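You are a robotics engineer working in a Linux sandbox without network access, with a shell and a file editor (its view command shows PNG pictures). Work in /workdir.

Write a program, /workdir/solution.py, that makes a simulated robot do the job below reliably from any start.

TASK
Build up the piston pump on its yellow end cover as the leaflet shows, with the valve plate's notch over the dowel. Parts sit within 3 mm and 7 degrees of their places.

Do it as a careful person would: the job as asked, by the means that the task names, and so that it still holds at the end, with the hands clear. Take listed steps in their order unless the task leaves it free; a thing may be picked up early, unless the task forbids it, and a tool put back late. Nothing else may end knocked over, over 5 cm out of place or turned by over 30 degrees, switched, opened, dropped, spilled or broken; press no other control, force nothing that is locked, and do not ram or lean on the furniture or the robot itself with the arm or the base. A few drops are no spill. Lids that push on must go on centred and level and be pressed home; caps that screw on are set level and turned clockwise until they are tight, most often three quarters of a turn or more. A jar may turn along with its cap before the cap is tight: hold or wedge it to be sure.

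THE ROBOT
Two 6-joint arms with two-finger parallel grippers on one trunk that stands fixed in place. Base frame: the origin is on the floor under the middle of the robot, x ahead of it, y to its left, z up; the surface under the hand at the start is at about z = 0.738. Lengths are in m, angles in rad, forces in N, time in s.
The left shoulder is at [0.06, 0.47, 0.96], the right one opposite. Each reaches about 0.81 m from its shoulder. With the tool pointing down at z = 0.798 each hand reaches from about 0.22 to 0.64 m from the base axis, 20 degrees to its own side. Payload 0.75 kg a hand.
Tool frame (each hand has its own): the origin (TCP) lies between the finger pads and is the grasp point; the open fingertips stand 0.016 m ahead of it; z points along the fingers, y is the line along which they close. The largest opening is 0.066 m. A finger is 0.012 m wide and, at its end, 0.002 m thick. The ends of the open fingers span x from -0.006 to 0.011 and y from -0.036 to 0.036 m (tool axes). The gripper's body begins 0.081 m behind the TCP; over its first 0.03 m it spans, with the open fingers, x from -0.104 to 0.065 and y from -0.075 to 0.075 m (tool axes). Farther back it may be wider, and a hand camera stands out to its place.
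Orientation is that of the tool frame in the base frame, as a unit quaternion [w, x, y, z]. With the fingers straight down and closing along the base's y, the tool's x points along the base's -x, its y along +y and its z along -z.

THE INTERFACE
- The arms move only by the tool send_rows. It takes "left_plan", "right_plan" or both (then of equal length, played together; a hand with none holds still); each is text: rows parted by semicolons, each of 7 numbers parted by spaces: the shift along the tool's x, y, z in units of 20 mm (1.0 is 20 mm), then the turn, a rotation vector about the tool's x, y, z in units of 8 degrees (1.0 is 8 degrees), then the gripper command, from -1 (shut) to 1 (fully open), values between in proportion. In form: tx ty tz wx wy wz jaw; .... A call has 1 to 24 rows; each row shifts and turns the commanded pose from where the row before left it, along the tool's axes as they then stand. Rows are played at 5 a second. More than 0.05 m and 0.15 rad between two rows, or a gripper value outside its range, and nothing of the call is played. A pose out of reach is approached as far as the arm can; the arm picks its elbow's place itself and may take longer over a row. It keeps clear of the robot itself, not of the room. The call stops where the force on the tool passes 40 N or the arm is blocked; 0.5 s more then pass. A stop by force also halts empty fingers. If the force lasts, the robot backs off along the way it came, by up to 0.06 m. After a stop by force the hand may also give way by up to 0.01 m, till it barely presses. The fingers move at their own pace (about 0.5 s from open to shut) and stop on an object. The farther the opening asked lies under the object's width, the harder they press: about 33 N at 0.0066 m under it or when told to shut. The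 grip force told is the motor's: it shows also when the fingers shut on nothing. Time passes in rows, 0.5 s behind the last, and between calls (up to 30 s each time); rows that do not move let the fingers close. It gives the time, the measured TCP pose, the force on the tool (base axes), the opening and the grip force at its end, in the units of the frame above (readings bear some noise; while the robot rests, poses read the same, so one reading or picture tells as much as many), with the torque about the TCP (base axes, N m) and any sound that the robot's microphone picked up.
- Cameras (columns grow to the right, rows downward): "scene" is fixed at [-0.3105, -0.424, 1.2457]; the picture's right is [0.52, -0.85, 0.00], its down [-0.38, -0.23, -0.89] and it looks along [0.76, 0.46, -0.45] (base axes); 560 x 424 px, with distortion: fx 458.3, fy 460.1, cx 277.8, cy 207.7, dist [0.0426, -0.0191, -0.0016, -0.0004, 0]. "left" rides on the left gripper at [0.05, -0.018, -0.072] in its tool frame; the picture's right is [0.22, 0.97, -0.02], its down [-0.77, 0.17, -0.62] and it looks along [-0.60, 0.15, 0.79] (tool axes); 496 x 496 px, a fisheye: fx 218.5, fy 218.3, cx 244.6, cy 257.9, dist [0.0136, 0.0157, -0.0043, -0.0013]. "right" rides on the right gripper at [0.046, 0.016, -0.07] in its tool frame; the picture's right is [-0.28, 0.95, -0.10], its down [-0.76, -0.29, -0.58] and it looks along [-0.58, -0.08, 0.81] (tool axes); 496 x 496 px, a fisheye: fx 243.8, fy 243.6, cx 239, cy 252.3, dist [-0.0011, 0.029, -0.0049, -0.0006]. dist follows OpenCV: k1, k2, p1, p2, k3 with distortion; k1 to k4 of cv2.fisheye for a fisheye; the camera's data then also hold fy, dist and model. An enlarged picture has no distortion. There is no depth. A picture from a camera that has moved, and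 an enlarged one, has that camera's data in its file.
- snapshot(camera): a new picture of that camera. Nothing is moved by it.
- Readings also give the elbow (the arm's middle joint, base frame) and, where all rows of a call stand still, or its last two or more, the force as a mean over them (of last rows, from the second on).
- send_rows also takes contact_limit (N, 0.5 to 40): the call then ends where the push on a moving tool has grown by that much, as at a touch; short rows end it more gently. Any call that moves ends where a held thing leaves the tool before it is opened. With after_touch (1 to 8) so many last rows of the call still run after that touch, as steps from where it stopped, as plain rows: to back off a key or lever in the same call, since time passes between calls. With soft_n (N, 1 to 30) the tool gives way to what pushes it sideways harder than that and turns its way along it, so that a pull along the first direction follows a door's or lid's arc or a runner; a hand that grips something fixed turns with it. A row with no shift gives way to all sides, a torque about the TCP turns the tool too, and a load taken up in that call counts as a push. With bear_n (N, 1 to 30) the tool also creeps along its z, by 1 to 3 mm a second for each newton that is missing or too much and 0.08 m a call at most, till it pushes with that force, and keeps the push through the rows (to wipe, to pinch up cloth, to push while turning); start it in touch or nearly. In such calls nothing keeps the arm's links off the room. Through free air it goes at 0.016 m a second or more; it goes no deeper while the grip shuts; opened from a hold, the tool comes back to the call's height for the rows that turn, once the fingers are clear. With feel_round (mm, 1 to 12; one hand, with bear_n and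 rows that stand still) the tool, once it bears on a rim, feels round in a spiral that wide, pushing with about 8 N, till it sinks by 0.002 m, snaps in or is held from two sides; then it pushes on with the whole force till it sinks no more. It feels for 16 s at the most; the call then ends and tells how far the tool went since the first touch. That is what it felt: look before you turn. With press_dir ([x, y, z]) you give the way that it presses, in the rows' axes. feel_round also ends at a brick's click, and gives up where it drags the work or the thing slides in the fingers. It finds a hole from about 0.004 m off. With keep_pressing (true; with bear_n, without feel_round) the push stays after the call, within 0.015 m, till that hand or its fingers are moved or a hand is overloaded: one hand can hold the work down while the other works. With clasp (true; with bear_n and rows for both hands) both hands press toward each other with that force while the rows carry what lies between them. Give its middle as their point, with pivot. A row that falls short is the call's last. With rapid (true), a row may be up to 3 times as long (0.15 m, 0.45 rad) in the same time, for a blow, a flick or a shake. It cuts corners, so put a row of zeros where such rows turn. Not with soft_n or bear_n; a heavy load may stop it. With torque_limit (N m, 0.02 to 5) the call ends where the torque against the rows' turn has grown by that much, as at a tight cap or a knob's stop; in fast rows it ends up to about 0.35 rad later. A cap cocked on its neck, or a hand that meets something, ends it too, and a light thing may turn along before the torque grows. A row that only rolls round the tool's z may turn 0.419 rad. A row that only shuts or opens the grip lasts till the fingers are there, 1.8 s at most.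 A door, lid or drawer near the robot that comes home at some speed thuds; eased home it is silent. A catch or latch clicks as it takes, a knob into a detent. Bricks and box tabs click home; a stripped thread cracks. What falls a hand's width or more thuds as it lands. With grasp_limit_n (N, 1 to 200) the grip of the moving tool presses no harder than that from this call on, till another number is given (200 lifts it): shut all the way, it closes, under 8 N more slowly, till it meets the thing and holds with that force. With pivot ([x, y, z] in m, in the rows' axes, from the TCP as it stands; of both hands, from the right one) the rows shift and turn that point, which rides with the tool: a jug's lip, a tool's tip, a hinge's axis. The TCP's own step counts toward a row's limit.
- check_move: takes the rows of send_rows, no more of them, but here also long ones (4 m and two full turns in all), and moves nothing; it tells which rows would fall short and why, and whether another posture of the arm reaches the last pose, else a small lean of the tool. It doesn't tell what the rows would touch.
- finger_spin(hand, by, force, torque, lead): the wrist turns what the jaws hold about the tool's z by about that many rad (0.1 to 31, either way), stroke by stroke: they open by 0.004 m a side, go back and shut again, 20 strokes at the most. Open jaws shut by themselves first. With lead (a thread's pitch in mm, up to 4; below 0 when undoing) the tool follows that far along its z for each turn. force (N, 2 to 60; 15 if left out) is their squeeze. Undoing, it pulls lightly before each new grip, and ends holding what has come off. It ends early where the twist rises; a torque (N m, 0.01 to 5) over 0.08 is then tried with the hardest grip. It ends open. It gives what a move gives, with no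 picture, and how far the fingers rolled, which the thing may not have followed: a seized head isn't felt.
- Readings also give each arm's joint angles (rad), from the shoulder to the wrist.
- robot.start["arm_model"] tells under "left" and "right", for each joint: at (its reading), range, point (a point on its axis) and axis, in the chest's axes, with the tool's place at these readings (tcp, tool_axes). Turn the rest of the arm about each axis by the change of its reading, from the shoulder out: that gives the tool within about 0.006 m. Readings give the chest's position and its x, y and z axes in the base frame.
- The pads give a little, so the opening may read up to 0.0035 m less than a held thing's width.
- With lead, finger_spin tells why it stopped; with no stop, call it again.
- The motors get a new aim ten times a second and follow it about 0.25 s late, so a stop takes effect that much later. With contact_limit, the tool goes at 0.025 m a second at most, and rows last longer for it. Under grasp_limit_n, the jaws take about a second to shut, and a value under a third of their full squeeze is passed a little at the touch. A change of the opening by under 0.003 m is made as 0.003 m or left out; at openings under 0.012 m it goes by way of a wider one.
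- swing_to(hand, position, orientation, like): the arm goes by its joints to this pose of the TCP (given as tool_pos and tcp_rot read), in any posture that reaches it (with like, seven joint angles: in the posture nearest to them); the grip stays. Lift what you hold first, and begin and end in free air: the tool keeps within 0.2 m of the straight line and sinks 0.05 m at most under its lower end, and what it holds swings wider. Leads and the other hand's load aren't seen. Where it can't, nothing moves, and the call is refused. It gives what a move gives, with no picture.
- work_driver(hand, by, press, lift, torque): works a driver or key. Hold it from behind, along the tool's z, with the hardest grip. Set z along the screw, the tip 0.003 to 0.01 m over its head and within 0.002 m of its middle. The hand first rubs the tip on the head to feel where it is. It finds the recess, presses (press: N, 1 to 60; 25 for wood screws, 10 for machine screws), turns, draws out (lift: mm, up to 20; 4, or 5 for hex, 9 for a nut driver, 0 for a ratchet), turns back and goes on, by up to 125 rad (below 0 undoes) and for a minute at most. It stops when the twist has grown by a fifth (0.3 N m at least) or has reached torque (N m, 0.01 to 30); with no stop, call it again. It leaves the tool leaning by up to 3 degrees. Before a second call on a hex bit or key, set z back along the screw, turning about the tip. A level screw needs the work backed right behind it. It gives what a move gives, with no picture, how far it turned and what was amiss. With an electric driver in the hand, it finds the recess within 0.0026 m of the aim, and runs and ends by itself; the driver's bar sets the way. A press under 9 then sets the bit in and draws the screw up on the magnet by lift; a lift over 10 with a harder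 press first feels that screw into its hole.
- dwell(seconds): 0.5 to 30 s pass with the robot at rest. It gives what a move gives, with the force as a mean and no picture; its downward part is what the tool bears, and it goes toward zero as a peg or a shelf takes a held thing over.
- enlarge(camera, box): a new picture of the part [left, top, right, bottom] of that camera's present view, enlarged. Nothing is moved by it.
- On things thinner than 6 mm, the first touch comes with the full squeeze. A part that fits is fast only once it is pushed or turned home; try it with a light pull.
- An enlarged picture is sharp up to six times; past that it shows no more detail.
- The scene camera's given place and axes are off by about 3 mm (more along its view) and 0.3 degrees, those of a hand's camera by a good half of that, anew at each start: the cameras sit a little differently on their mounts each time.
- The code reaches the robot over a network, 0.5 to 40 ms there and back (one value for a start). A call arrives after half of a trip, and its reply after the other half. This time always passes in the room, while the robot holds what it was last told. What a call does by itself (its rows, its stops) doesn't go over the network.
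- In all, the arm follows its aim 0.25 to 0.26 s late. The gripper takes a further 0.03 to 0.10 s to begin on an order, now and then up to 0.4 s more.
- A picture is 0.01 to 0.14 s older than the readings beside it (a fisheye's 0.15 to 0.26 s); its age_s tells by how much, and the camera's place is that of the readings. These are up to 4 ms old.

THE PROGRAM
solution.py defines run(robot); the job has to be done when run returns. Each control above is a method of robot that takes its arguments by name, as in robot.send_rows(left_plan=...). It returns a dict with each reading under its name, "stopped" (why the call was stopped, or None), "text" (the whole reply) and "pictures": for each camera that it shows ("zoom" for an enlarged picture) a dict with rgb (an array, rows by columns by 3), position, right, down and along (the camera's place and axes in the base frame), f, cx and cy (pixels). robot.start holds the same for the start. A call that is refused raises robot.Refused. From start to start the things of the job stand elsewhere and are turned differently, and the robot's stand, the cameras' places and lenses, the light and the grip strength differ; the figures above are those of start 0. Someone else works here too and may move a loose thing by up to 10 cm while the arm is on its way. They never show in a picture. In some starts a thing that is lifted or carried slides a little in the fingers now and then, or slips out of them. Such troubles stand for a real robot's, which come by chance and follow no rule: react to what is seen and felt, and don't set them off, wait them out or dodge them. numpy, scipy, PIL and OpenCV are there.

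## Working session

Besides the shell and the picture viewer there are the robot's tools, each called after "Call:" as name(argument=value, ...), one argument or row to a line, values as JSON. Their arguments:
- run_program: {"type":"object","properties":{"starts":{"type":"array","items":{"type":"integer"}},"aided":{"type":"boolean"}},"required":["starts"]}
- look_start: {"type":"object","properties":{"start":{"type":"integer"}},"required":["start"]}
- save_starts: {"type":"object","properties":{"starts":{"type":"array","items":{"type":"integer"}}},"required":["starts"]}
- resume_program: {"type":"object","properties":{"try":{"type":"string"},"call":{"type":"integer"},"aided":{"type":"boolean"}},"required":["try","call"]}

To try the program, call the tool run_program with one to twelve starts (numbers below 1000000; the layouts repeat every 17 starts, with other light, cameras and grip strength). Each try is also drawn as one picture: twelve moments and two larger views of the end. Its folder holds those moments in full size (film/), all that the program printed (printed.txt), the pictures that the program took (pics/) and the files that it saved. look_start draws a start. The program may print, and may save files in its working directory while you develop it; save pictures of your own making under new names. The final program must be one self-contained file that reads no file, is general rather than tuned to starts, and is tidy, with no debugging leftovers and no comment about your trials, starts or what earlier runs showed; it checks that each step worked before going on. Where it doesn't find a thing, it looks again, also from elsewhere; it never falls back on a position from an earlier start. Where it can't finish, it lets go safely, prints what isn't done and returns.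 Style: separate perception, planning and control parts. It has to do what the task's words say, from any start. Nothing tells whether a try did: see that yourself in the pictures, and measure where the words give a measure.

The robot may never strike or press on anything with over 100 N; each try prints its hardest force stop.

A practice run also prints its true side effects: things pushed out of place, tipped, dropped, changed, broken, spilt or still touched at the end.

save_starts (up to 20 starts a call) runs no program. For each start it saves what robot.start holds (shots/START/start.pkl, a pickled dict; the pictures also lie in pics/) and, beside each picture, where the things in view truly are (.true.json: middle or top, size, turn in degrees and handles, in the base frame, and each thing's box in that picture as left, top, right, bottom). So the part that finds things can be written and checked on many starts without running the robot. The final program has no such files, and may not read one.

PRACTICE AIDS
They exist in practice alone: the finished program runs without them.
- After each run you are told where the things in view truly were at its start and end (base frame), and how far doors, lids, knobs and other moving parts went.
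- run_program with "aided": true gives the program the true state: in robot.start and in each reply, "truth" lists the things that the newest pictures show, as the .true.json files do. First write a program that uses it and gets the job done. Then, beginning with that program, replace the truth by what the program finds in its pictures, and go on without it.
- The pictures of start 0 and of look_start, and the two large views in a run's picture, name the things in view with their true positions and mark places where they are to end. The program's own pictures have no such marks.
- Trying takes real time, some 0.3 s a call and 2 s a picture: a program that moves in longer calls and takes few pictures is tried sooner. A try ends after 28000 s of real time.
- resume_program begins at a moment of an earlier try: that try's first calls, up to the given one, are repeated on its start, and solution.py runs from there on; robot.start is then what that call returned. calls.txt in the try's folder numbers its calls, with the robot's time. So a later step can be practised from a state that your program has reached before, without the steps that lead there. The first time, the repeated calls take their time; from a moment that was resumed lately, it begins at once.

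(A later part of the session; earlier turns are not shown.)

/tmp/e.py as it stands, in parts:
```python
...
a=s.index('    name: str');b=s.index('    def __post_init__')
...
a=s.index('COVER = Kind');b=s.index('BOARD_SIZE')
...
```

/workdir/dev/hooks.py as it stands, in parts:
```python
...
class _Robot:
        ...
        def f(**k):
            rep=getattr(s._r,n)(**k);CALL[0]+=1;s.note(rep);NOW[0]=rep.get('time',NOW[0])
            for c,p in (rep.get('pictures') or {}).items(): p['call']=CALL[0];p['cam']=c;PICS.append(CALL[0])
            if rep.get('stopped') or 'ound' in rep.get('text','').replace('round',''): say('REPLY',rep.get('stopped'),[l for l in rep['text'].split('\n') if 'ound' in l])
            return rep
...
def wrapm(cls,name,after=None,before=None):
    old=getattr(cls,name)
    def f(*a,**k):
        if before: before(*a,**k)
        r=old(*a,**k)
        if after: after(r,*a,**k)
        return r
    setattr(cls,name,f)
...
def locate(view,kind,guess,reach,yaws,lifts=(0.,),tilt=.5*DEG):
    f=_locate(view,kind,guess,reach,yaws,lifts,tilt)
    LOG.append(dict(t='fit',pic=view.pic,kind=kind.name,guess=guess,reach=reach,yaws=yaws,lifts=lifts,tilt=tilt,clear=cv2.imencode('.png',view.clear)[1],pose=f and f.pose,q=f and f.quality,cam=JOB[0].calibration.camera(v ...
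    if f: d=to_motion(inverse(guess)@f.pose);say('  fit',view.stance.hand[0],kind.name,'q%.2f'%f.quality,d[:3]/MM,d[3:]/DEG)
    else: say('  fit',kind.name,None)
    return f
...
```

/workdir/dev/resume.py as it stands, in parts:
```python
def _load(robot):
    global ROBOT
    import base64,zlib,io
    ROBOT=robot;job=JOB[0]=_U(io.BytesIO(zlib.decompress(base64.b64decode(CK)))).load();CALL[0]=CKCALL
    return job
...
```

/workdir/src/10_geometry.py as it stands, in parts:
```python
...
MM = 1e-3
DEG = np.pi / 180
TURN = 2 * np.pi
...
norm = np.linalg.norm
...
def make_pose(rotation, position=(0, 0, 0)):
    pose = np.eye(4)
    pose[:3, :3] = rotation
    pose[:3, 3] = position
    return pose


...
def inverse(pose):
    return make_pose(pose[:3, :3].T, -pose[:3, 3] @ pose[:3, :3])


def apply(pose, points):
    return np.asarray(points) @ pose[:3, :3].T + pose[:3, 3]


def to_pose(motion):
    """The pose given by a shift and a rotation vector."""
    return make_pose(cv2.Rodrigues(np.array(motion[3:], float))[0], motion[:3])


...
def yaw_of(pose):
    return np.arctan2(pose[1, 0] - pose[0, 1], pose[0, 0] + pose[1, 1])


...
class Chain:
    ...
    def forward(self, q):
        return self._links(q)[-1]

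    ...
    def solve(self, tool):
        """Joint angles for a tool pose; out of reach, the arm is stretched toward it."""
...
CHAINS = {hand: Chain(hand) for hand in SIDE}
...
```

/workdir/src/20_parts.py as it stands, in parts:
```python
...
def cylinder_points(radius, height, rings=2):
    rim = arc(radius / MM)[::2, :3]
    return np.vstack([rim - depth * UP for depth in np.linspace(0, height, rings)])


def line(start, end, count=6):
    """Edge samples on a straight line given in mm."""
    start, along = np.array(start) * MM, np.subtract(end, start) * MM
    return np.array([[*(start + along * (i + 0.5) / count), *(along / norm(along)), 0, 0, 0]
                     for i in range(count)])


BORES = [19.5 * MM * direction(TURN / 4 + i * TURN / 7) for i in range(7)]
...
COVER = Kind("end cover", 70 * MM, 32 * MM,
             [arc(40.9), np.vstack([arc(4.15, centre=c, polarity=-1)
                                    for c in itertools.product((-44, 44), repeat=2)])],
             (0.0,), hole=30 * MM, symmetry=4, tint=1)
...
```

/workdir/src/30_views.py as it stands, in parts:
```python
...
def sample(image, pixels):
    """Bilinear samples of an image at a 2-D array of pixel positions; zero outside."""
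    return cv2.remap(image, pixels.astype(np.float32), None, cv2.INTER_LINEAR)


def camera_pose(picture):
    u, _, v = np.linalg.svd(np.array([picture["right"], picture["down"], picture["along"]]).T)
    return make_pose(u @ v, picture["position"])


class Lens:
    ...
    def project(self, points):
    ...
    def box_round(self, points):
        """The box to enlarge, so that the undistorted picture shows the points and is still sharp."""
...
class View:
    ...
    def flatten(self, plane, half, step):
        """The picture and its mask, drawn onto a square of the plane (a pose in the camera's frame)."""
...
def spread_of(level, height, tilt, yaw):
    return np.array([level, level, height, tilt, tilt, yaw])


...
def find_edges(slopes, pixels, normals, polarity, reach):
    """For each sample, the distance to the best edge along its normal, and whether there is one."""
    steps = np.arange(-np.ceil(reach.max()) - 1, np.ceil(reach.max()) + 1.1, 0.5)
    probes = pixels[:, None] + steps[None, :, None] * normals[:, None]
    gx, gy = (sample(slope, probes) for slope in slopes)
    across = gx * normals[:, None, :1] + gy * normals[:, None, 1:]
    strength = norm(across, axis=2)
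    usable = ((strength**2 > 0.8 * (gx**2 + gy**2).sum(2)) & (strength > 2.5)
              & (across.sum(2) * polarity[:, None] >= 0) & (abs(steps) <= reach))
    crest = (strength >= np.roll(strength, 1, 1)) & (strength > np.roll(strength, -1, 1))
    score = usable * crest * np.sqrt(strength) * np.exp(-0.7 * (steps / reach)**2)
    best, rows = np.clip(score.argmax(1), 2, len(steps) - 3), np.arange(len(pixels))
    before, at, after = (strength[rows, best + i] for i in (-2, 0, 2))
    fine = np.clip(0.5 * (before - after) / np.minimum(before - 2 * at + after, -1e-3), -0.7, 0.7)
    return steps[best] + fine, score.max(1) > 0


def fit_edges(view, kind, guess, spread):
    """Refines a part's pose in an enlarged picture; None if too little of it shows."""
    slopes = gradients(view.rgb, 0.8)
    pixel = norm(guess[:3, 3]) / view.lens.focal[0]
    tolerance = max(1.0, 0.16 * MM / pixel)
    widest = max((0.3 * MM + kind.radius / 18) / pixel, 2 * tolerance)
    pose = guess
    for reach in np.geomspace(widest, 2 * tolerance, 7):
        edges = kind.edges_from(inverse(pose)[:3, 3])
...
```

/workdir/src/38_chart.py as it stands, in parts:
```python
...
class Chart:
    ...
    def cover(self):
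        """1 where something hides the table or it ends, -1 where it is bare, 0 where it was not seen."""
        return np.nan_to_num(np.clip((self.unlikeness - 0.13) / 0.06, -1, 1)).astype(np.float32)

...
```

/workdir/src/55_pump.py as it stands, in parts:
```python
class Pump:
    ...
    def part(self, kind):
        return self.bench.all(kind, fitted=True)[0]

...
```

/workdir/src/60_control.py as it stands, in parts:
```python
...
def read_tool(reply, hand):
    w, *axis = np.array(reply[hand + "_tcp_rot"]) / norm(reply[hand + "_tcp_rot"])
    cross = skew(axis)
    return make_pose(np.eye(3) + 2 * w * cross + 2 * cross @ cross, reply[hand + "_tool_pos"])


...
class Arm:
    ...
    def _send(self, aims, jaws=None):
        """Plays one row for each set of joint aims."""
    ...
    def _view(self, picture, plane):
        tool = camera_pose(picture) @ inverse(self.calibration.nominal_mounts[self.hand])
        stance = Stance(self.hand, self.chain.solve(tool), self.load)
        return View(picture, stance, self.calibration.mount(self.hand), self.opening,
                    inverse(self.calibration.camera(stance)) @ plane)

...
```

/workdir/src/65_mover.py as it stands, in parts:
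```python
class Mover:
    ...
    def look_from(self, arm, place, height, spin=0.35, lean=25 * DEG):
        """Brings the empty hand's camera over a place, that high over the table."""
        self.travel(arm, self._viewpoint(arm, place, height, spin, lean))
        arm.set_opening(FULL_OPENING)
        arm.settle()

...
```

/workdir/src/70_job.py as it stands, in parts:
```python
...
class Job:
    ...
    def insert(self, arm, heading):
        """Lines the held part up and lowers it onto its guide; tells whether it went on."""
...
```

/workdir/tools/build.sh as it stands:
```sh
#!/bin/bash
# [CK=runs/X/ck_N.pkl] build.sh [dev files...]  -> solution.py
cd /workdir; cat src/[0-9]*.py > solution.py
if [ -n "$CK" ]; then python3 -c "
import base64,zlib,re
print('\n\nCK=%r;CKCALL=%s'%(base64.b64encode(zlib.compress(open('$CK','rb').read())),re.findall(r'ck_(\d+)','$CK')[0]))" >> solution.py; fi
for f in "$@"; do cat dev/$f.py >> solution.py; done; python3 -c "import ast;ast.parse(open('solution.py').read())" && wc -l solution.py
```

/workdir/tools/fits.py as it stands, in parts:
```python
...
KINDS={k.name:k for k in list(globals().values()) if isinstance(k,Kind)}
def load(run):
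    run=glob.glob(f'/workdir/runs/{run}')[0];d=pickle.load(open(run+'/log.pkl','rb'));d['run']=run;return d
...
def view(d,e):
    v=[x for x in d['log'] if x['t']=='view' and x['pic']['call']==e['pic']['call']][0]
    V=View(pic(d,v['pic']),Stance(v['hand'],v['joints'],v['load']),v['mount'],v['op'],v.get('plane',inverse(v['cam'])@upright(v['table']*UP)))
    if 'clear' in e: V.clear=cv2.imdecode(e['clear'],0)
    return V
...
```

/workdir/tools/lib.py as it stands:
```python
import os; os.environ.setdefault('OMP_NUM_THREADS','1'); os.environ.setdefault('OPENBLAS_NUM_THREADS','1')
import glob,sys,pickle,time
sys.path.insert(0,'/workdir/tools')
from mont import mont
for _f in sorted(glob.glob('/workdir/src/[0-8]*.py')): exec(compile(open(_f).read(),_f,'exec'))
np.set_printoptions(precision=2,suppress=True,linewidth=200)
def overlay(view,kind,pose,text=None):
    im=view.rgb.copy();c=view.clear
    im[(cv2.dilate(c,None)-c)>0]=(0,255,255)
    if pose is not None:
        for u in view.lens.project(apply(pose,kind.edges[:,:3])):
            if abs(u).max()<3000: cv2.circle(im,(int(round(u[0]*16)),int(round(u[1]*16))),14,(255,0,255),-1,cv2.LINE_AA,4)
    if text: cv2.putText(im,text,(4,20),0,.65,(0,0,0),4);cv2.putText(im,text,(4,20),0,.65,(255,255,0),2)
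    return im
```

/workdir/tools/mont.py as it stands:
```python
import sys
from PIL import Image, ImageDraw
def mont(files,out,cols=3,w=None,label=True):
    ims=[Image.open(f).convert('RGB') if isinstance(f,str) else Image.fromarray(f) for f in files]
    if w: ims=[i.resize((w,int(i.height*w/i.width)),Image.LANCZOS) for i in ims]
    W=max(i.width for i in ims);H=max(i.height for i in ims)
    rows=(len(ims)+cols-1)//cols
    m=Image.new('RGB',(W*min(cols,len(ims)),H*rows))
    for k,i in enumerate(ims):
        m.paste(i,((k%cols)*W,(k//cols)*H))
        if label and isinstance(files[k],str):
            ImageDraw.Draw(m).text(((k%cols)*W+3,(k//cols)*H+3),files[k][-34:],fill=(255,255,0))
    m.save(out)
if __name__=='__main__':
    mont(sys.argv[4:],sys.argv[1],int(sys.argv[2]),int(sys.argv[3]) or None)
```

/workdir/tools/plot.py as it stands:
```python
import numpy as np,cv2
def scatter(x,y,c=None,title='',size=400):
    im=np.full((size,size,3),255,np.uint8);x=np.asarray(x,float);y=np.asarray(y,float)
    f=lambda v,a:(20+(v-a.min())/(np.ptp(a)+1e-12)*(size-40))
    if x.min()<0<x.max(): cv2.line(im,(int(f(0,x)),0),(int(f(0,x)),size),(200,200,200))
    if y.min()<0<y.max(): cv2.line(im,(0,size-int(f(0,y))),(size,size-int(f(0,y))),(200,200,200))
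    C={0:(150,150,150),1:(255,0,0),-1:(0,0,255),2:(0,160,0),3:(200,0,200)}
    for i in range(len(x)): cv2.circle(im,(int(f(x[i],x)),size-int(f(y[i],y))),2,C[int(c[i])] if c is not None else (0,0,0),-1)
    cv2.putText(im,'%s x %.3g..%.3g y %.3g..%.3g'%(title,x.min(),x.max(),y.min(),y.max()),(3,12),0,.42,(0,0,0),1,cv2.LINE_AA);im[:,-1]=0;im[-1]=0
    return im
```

```bash
cd /workdir && cat >> tools/plot.py <<'E'
def lines(Y,title='',w=640,h=260,cols=((255,0,0),(0,150,0),(0,0,255),(255,0,255),(0,190,190),(200,150,0),(0,0,0),(120,120,120))):
    Y=np.asarray(Y,float);im=np.full((h,w,3),255,np.uint8);lo,hi=np.nanmin(Y),np.nanmax(Y);f=lambda v:h-10-(v-lo)/(hi-lo+1e-9)*(h-30)
    for g in np.arange(np.ceil(lo/5)*5,hi,5): cv2.line(im,(0,int(f(g))),(w,int(f(g))),(225,225,225) if g else (150,150,150))
    for k in range(Y.shape[1]):
        P=np.c_[np.linspace(8,w-8,len(Y)),f(Y[:,k])];cv2.polylines(im,[(P*16).astype(np.int32)],False,cols[k],1,cv2.LINE_AA,4)
        for p in P: cv2.circle(im,(int(p[0]),int(p[1])),1,cols[k],-1)
    cv2.putText(im,'%s %.3g..%.3g'%(title,lo,hi),(3,12),0,.45,(0,0,0),1,cv2.LINE_AA);im[:,-1]=0;im[-1]=0
    return im
E
python3 - <<'E'
import sys; sys.path.insert(0,'tools')
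from fits import *
from plot import *
ims=[]
for r,n in (('009_start3',6),('010_start3',3),('010_start10',3)):
    d=load(r)
    for k in range(n):
        S=[e for e in d['log'] if e.get('tag')==k]
        Q=np.array([e['joints'] for e in S]);A=np.array([e['aim'] for e in S])
        ims.append(lines(np.c_[(Q-Q[0])*1e3,(A-A[0])[:,k]*1e3] if n==6 else (A-Q)*1e3,r+' %d'%k))
mont(ims,'v/a.png',3)
E
```

```text
(no output)
```

View /workdir/v/a.png

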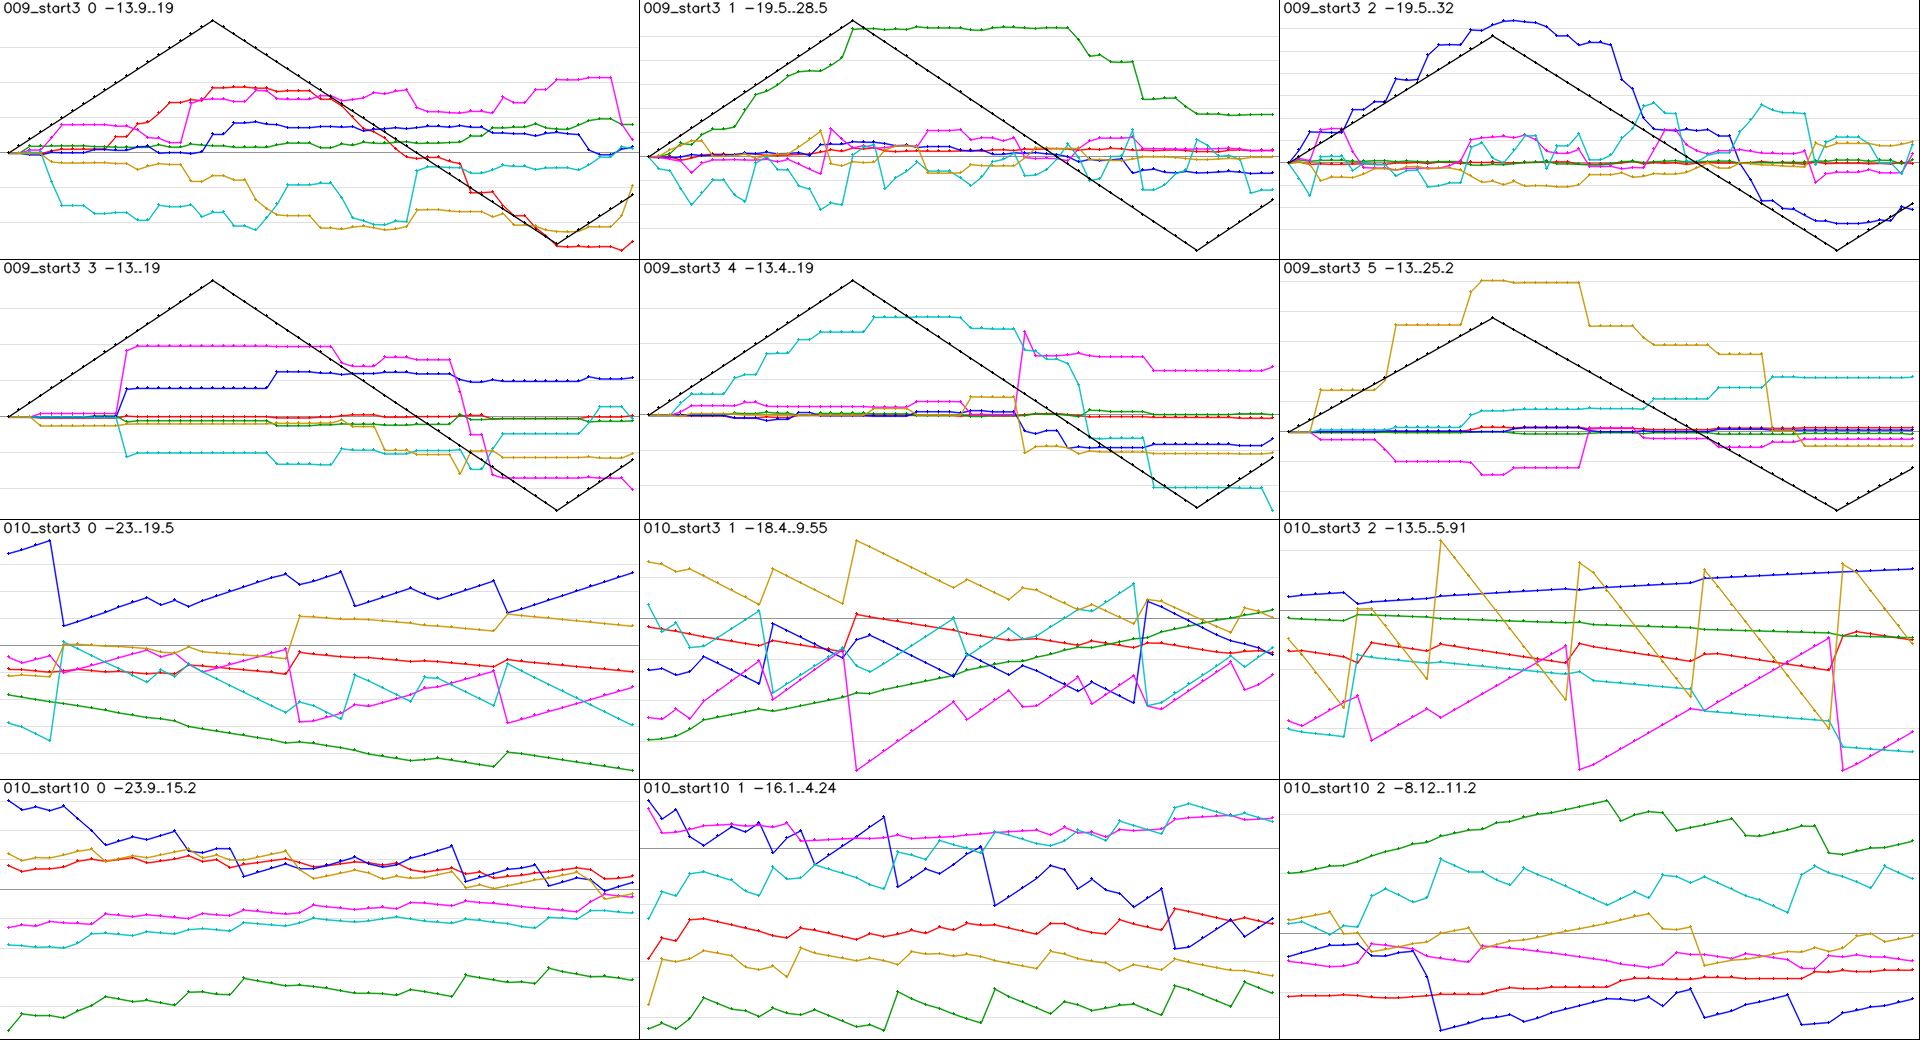

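```bash
cd /workdir && cat > dev/x1.py <<'E'
wrapm(Arm,'_read',lambda r,a,rep:setattr(a,'rep',{k:v for k,v in rep.items() if k.startswith(a.hand)}))
def _run(robot):
    j=_load(robot);a=j.mover.arms['right'];cover=j.pump.part(COVER)
    j.mover.look_from(a,cover.top,.2,.35,30*DEG)
    box=a.lens.box_round(apply(inverse(a.camera)@cover.pose,cylinder_points(.085,0)))
    for k,(m,n) in enumerate([((0,0,0,0,0,1e-3),26),((0,0,0,0,1e-3,0),26),((0,2e-4,0,0,0,0),26),((0,0,-3e-4,0,0,0),26)]):
        for s in [30]+[1]*n:
            T=a.chain.forward(a.aim);M=to_pose(np.array(m)*s)
            a._send([a.chain.solve(make_pose(M[:3,:3]@T[:3,:3],T[:3,3]+M[:3,3]))]*3)
            e=LOG[-1];p=robot.enlarge(camera='right',box=box)['pictures']['zoom'];v=a._view(p,cover.pose)
            f=locate(v,COVER,inverse(a.camera)@cover.pose,.004,[0.],(0,),2*DEG)
            e.update(tag=k,rep=a.rep,pose=f.pose,cam=camera_pose(p),pic=v.pic)
    print('\n'*2000)
E
CK=runs/013_start2/ck_168.pkl tools/build.sh hooks resume x1
```

```text
1828 solution.py
```

Call:
resume_program(
  try="013_start2",
  call=168,
)

```text
start 2: the program ran to its end; ended at 279 s after 219 calls; force stops 0; side effects: none; picture: runs/017_start2/film.png
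truly, at the start (base frame, m): valve plate middle [0.36, 0.288, 0.764], turned 90.0 degrees; cylinder barrel middle [0.432, 0.316, 0.773], turned -5.0 degrees; barrel spring middle [0.604, 0.11, 0.748], turned 55.0 degrees; ball guide middle [0.366, -0.057, 0.75], turned 84.0 degrees; retainer plate middle [0.379, 0.113, 0.763], turned -82.0 degrees; drive shaft middle [0.505, -0.367, 0.811], turned -65.0 degrees; thrust plate middle [0.369, 0.201, 0.765], turned -172.0 degrees; pump piston middle [0.543, -0.187, 0.77], turned 102.0 degrees; pump piston middle [0.355, -0.375, 0.77], turned -61.0 degrees; pump piston middle [0.376, -0.282, 0.77], turned 104.0 degrees; pump piston middle [0.412, -0.46, 0.77], turned -44.0 degrees; pump piston middle [0.588, -0.105, 0.77], turned 4.0 degrees; pump piston middle [0.486, -0.183, 0.77], turned -44.0 degrees; pump piston middle [0.563, -0.237, 0.77], turned 58.0 degrees; pump end cover middle [0.491, -0.069, 0.761], turned -140.0 degrees; parts board middle [0.417, 0.206, 0.753], turned -84.0 degrees
truly, at the end (base frame, m): valve plate middle [0.36, 0.288, 0.764], turned 90.0 degrees; cylinder barrel middle [0.432, 0.316, 0.773], turned -5.0 degrees; barrel spring middle [0.604, 0.11, 0.748], turned 55.0 degrees; ball guide middle [0.366, -0.057, 0.75], turned 84.0 degrees; retainer plate middle [0.379, 0.113, 0.763], turned -82.0 degrees; drive shaft middle [0.505, -0.367, 0.811], turned -65.0 degrees; thrust plate middle [0.369, 0.201, 0.765], turned -172.0 degrees; pump piston middle [0.543, -0.187, 0.77], turned 102.0 degrees; pump piston middle [0.355, -0.375, 0.77], turned -61.0 degrees; pump piston middle [0.376, -0.282, 0.77], turned 104.0 degrees; pump piston middle [0.412, -0.46, 0.77], turned -44.0 degrees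; pump piston middle [0.588, -0.105, 0.77], turned 4.0 degrees; pump piston middle [0.486, -0.183, 0.77], turned -44.0 degrees; pump piston middle [0.563, -0.237, 0.77], turned 58.0 degrees; pump end cover middle [0.491, -0.069, 0.761], turned -140.0 degrees; parts board middle [0.417, 0.206, 0.753], turned -84.0 degrees
```

```bash
cd /workdir && cat > exp/wit.py <<'E'
import sys; sys.path.insert(0,'tools')
from fits import *
from plot import *
d=load('017_start2');ims=[];C=[p for n,p,f in d['things'] if n=='end cover'][0];ch=CHAINS['right'];M=d['mounts']['right']
for k in range(4):
    S=[e for e in d['log'] if e.get('tag')==k];C0=S[0]['cam']@S[0]['pose']
    def feat(P):
        # where the cover shows in the camera: two bearings and its roll, mrad
        R=S[0]['pose'];a=R[:3,:3].T@P[:3,3];return np.r_[a[:2]/a[2],yaw_of(inverse(R)@P)]*1e3
    seen=np.array([feat(e['pose']) for e in S]);cam=np.array([feat(inverse(e['cam'])@C0) for e in S])
    tool=np.array([feat(inverse(read_tool(e['rep'],'right')@M)@C0) for e in S]);jt=np.array([feat(inverse(ch.forward(np.delete(e['rep']['right_joint angles'],2))@M)@C0) for e in S]);aim=np.array([feat(inverse(ch.forward(e['aim'])@M)@C0) for e in S])
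    for i in range(3): ims.append(lines(np.array([x[:,i]-x[:,i].mean() for x in(seen,cam,tool,jt,aim)]).T,'ramp %d feature %d (red seen, green cam, blue tool, magenta joints, cyan aim)'%(k,i)))
mont(ims,'v/a.png',3)
E
python3 exp/wit.py
```

```text
(no output)
```

View /workdir/v/a.png

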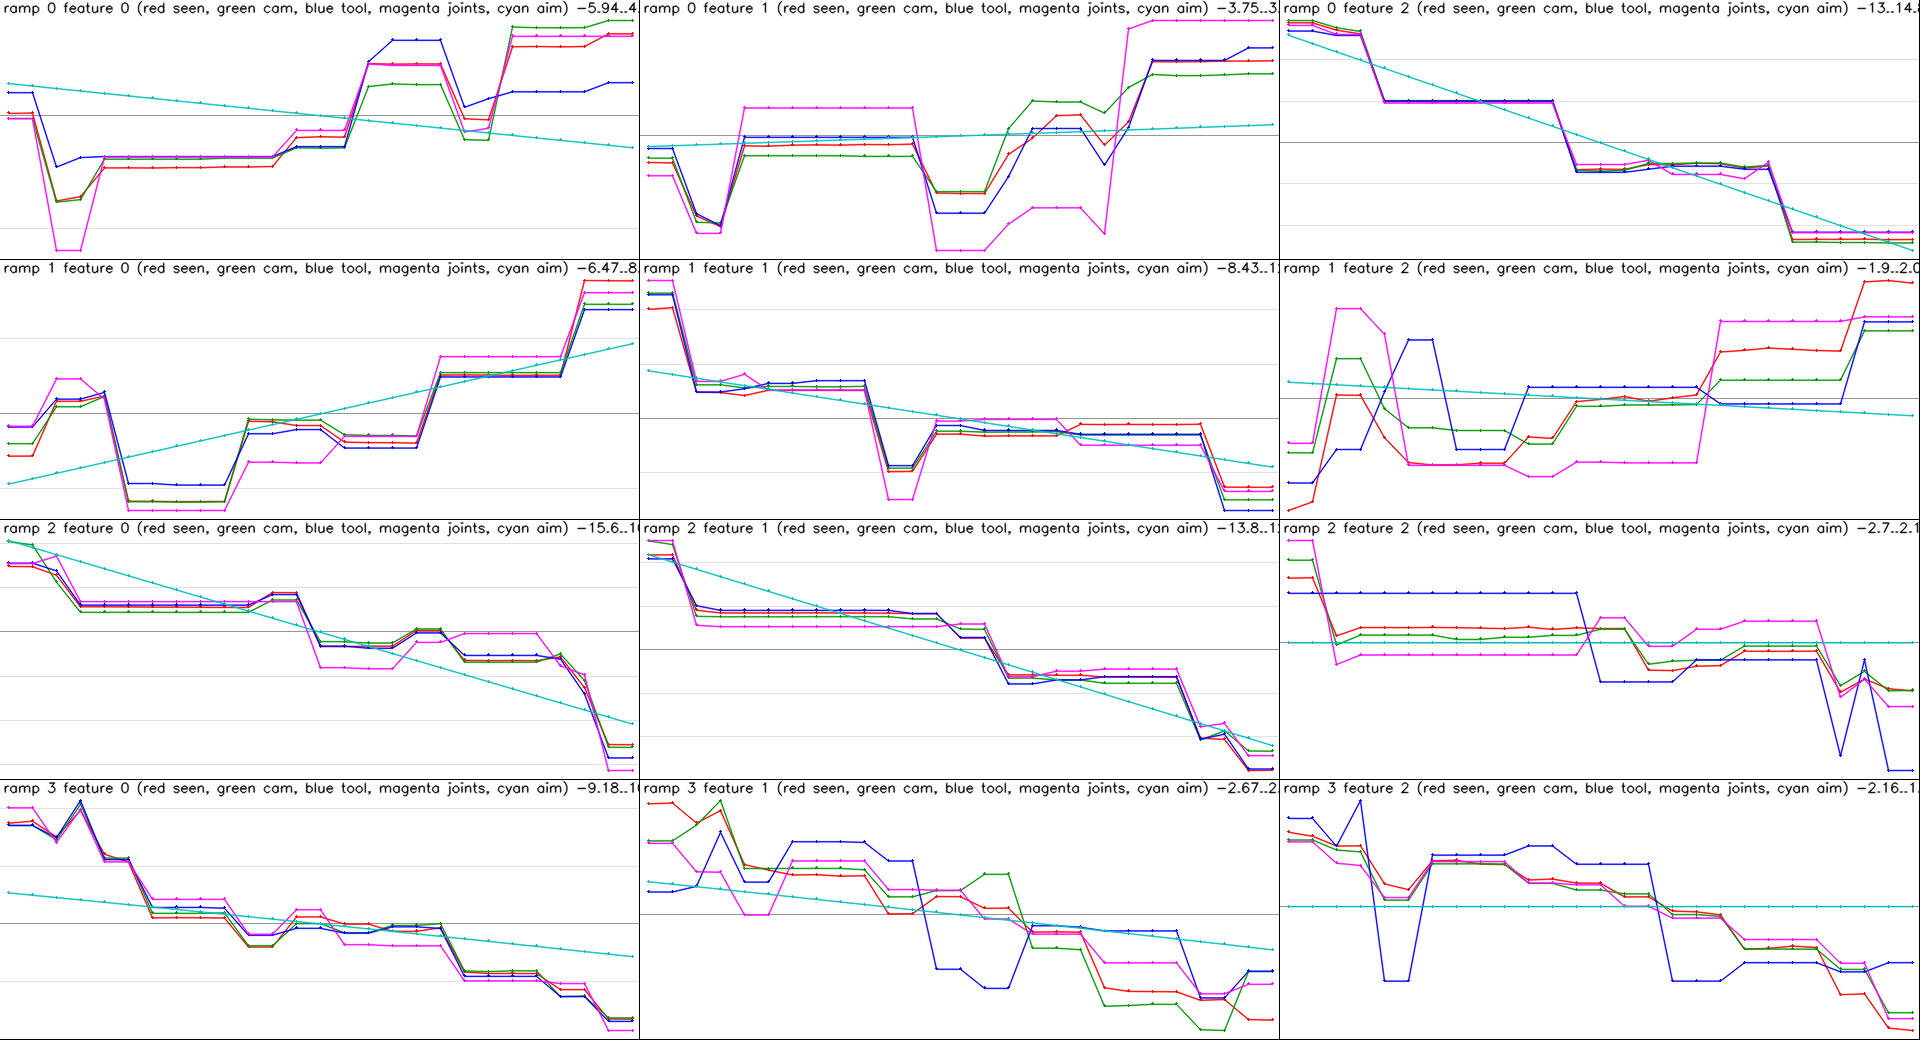

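```bash
cd /workdir && cat > exp/dim.py <<'E'
import sys; sys.path.insert(0,'tools')
from fits import *
import lib
src=open('src/30_views.py').read()
def variant(*subs):
    s=src
    for a,b in subs: assert a in s,a; s=s.replace(a,b)
    g=dict(vars(lib));exec(s,g);return g
V=[variant(),variant(('strength > 2.5','strength > 1.5')),variant(('strength > 2.5','strength > 1.0'))]
R={}
for run in ('013_start1','013_start2','013_start5'):
    d=load(run);n={}
    for e in d['log']:
        if e['t']=='fit' and e['q'] and e['kind']!='end cover':
            key=(e['kind'],'lo' if e['q']<.5 else 'mid' if e['q']<.8 else 'hi');n[key]=n.get(key,0)+1
            if n[key]>3: continue
            v=view(d,e);k=KINDS[e['kind']];out=[]
            for g in V:
                f=g['locate'](v,k,e['guess'],e['reach'],e['yaws'],e['lifts'],e['tilt']);out.append(f.quality)
                if g is V[1]: f2=g['fit_edges'](v,k,f.pose,spread_of(3*MM,5*MM,e['tilt'],.1));q2=f2.quality if f2 else 0
            R.setdefault(key,[]).append('%2.0f/%2.0f/%2.0f(%2.0f)'%tuple(100*np.r_[out,q2]))
for k in sorted(R): print(k,*R[k])
E
python3 exp/dim.py
```

```text
('ball guide', 'hi') 81/81/81(77) 100/100/100(100) 87/87/87(88) 81/81/81(81)
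('ball guide', 'lo') 23/24/24(25) 22/22/25(21) 13/13/15(13) 16/18/18(17) 44/45/47(50) 25/30/34(31) 16/23/26(24) 21/21/24(20)
('ball guide', 'mid') 78/78/78(77)
('cylinder barrel', 'hi') 84/84/84(86) 85/85/85(86) 85/85/85(85) 88/88/88(80) 88/88/88(85)
('cylinder barrel', 'lo') 43/44/44(41) 14/16/21(17) 30/34/35(35) 49/49/49(50)
('cylinder barrel', 'mid') 80/80/80(81) 78/78/78(78) 72/72/72(72) 61/61/61(63) 69/69/69(66) 77/77/77(71)
('drive shaft', 'hi') 83/83/83(81) 92/92/92(92) 95/95/95(95) 88/90/90(90) 100/100/100(100) 85/88/90(88) 94/94/94(94)
('drive shaft', 'lo') 46/45/47(45) 26/25/28(26) 15/10/20(14) 30/29/29(27) 10/10/12(10) 12/15/20(15) 31/35/37(35) 22/26/35(27) 18/26/31(26)
('drive shaft', 'mid') 79/90/90(87) 80/80/82(82)
('piston', 'hi') 92/92/92(87) 87/87/87(86) 100/100/100(100) 100/100/100(100) 100/100/100(100) 100/100/100(100) 100/100/100(100) 100/100/100(100) 100/100/100(98)
('piston', 'lo') 16/16/21(16) 15/15/24(15)  4/ 5/ 7( 6) 16/16/17(16) 16/16/17(16)  5/ 6/ 9( 6) 16/19/26(20) 16/14/21(16)  8/13/14(13)
('retainer plate', 'hi') 93/93/93(93) 85/85/85(85)
('retainer plate', 'lo') 36/47/53(48)
('retainer plate', 'mid') 74/74/74(72)
('spring', 'hi') 80/80/80(82) 91/91/91(91) 98/98/98(97) 88/88/88(88) 99/99/99(96) 88/89/89(87) 91/91/91(91)
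('spring', 'lo') 48/48/48(49)
('spring', 'mid') 52/52/52(54) 68/68/68(64)
('thrust plate', 'hi') 100/100/100(100) 100/100/100(100) 100/100/100(100)
('thrust plate', 'lo') 13/13/14(16) 13/14/14(16) 16/16/17(16) 21/23/30(30)
('thrust plate', 'mid') 55/55/55(55)
('valve plate', 'hi') 84/84/84(85) 82/82/82(82) 82/82/82(82) 82/82/82(82) 82/82/82(82) 82/82/82(82) 81/81/81(81) 82/82/82(82) 82/82/82(82)
('valve plate', 'lo')  6/ 6/ 6( 6)  6/ 6/ 9( 8)  5/ 5/ 6( 7)  8/14/24(22)
('valve plate', 'mid') 77/77/77(77) 80/80/80(80) 78/78/78(78) 74/74/74(74) 73/73/73(73) 78/78/78(78)
```

```bash
cd /workdir && python3 - <<'E'
import sys; sys.path.insert(0,'tools')
from fits import *
ims=[]
for r in ('013_start1','013_start2','013_start3','013_start5'):
    d=load(r)
    for e in d['log']:
        if e['t']=='fit' and e['kind'] in('cylinder barrel','retainer plate') and .25<(e['q'] or 0)<.65:
            v=view(d,e);im=overlay(v,KINDS[e['kind']],e['pose'],'%s %d %s %.2f'%(r[-1],e['pic']['call'],e['kind'],e['q']));ims.append((255*(im/255)**.6).astype(np.uint8))
            if len(ims)==1:
                f=v.flatten(e['pose'],.032,.064/495)[0];ims.append((255*(f/255)**.6).astype(np.uint8)[:496,:496])
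mont(ims[:8],'v/a.png',4)
E
```

```text
(no output)
```

View /workdir/v/a.png

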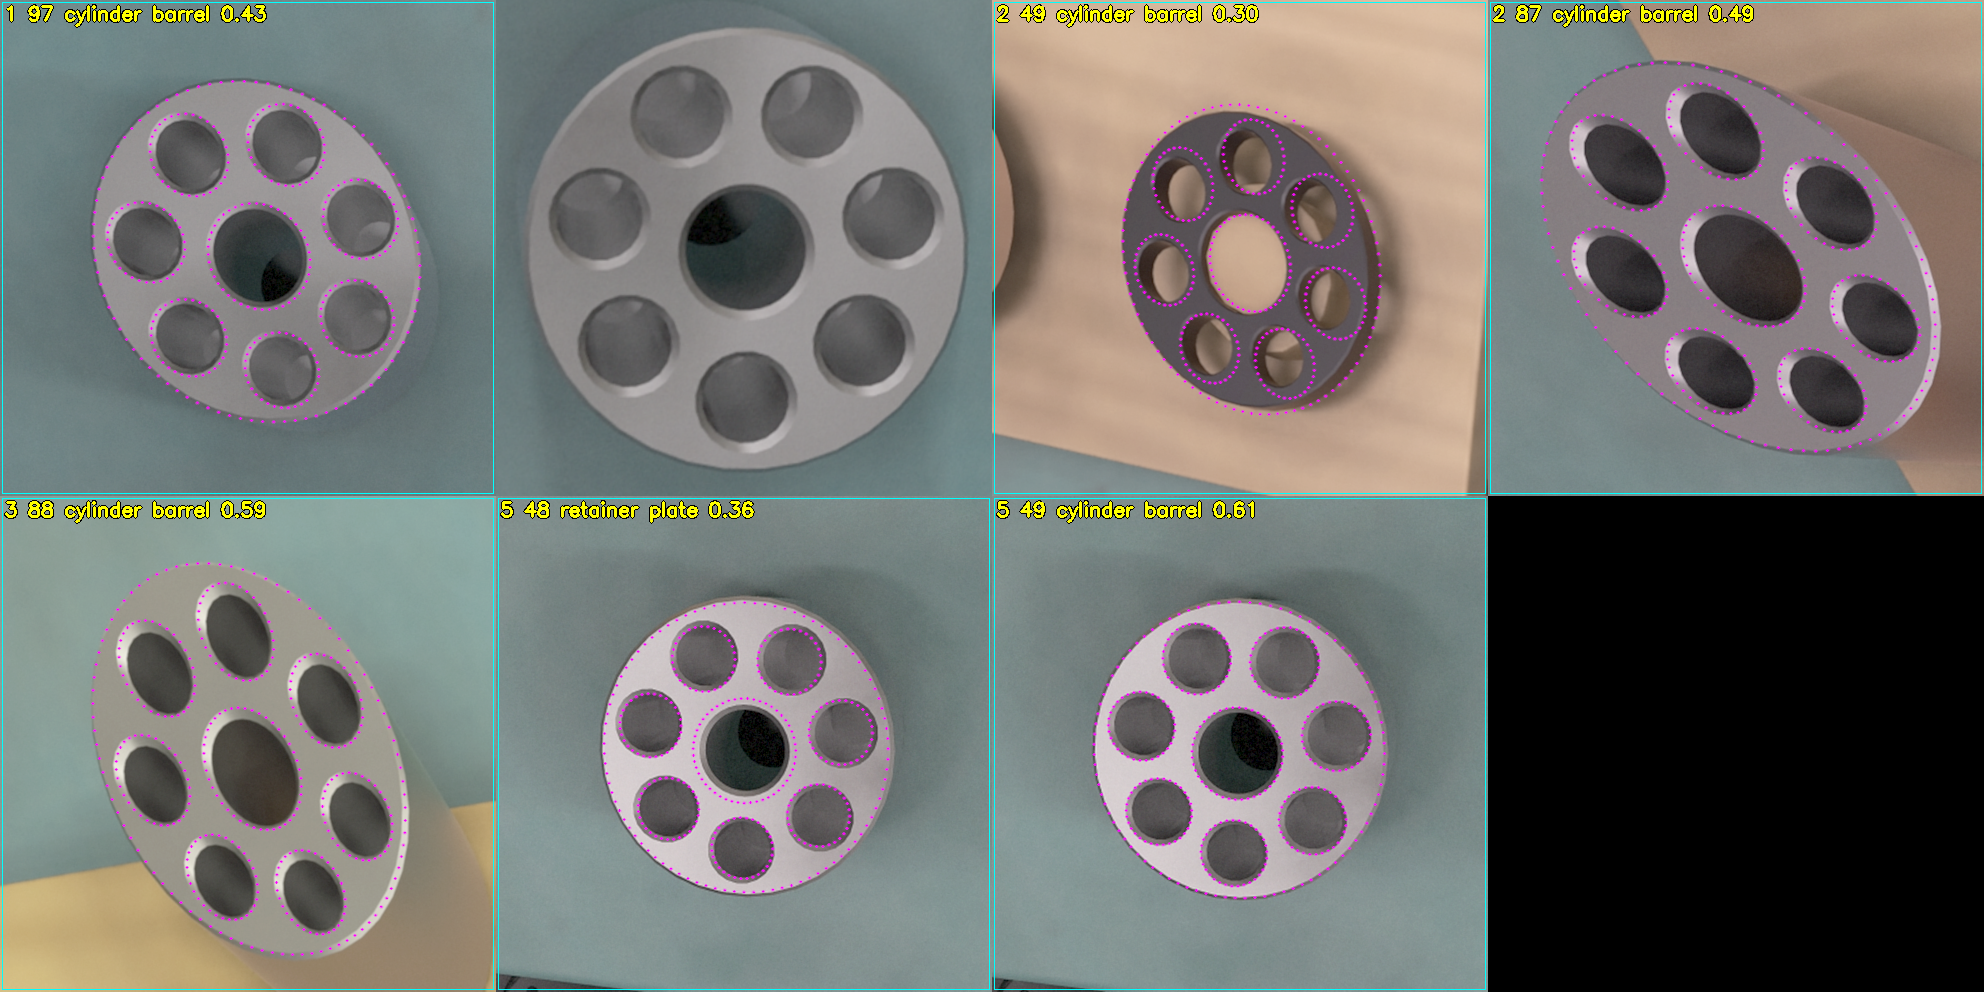

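```bash
cd /workdir && python3 - <<'E'
import sys; sys.path.insert(0,'tools')
from fits import *
ims=[]
for r in ('013_start2','013_start3','013_start5'):
    d=load(r)
    F=[e for e in d['log'] if e['t']=='fit' and e['kind']=='cylinder barrel' and (e['q'] or 0)>.5 and norm(e['pose'][:3,3])<.15]
    for e in (F[0],F[-1]):
        v=view(d,e);P=e['pose'];eye=inverse(P)[:3,3];rows=[]
        for c,lo,hi in (((0,0,0),26.5,30.5),((0,0,0),6.5,10.5),(BORES[0],4.5,8.5)):
            a=np.linspace(0,TURN,900)+np.arctan2(eye[1],eye[0]);R=np.linspace(lo,hi,81)*MM
            pts=np.array(c)+R[:,None,None]*np.stack([np.cos(a),np.sin(a),0*a],1)[None]
            im=sample(v.rgb,v.lens.project(apply(P,pts)));im=(255*(im/255)**.7).astype(np.uint8);im[10::20,::30]=(255,0,0);im[10::20,1::30]=(255,0,0);im[-1]=0;rows.append(im)
        im=np.vstack(rows);cv2.putText(im,'%.2f eye %s'%(e['q'],eye/MM),(3,14),0,.5,(255,255,0));ims.append(im)
mont(ims,'v/a.png',2)
E
```

```text
(no output)
```

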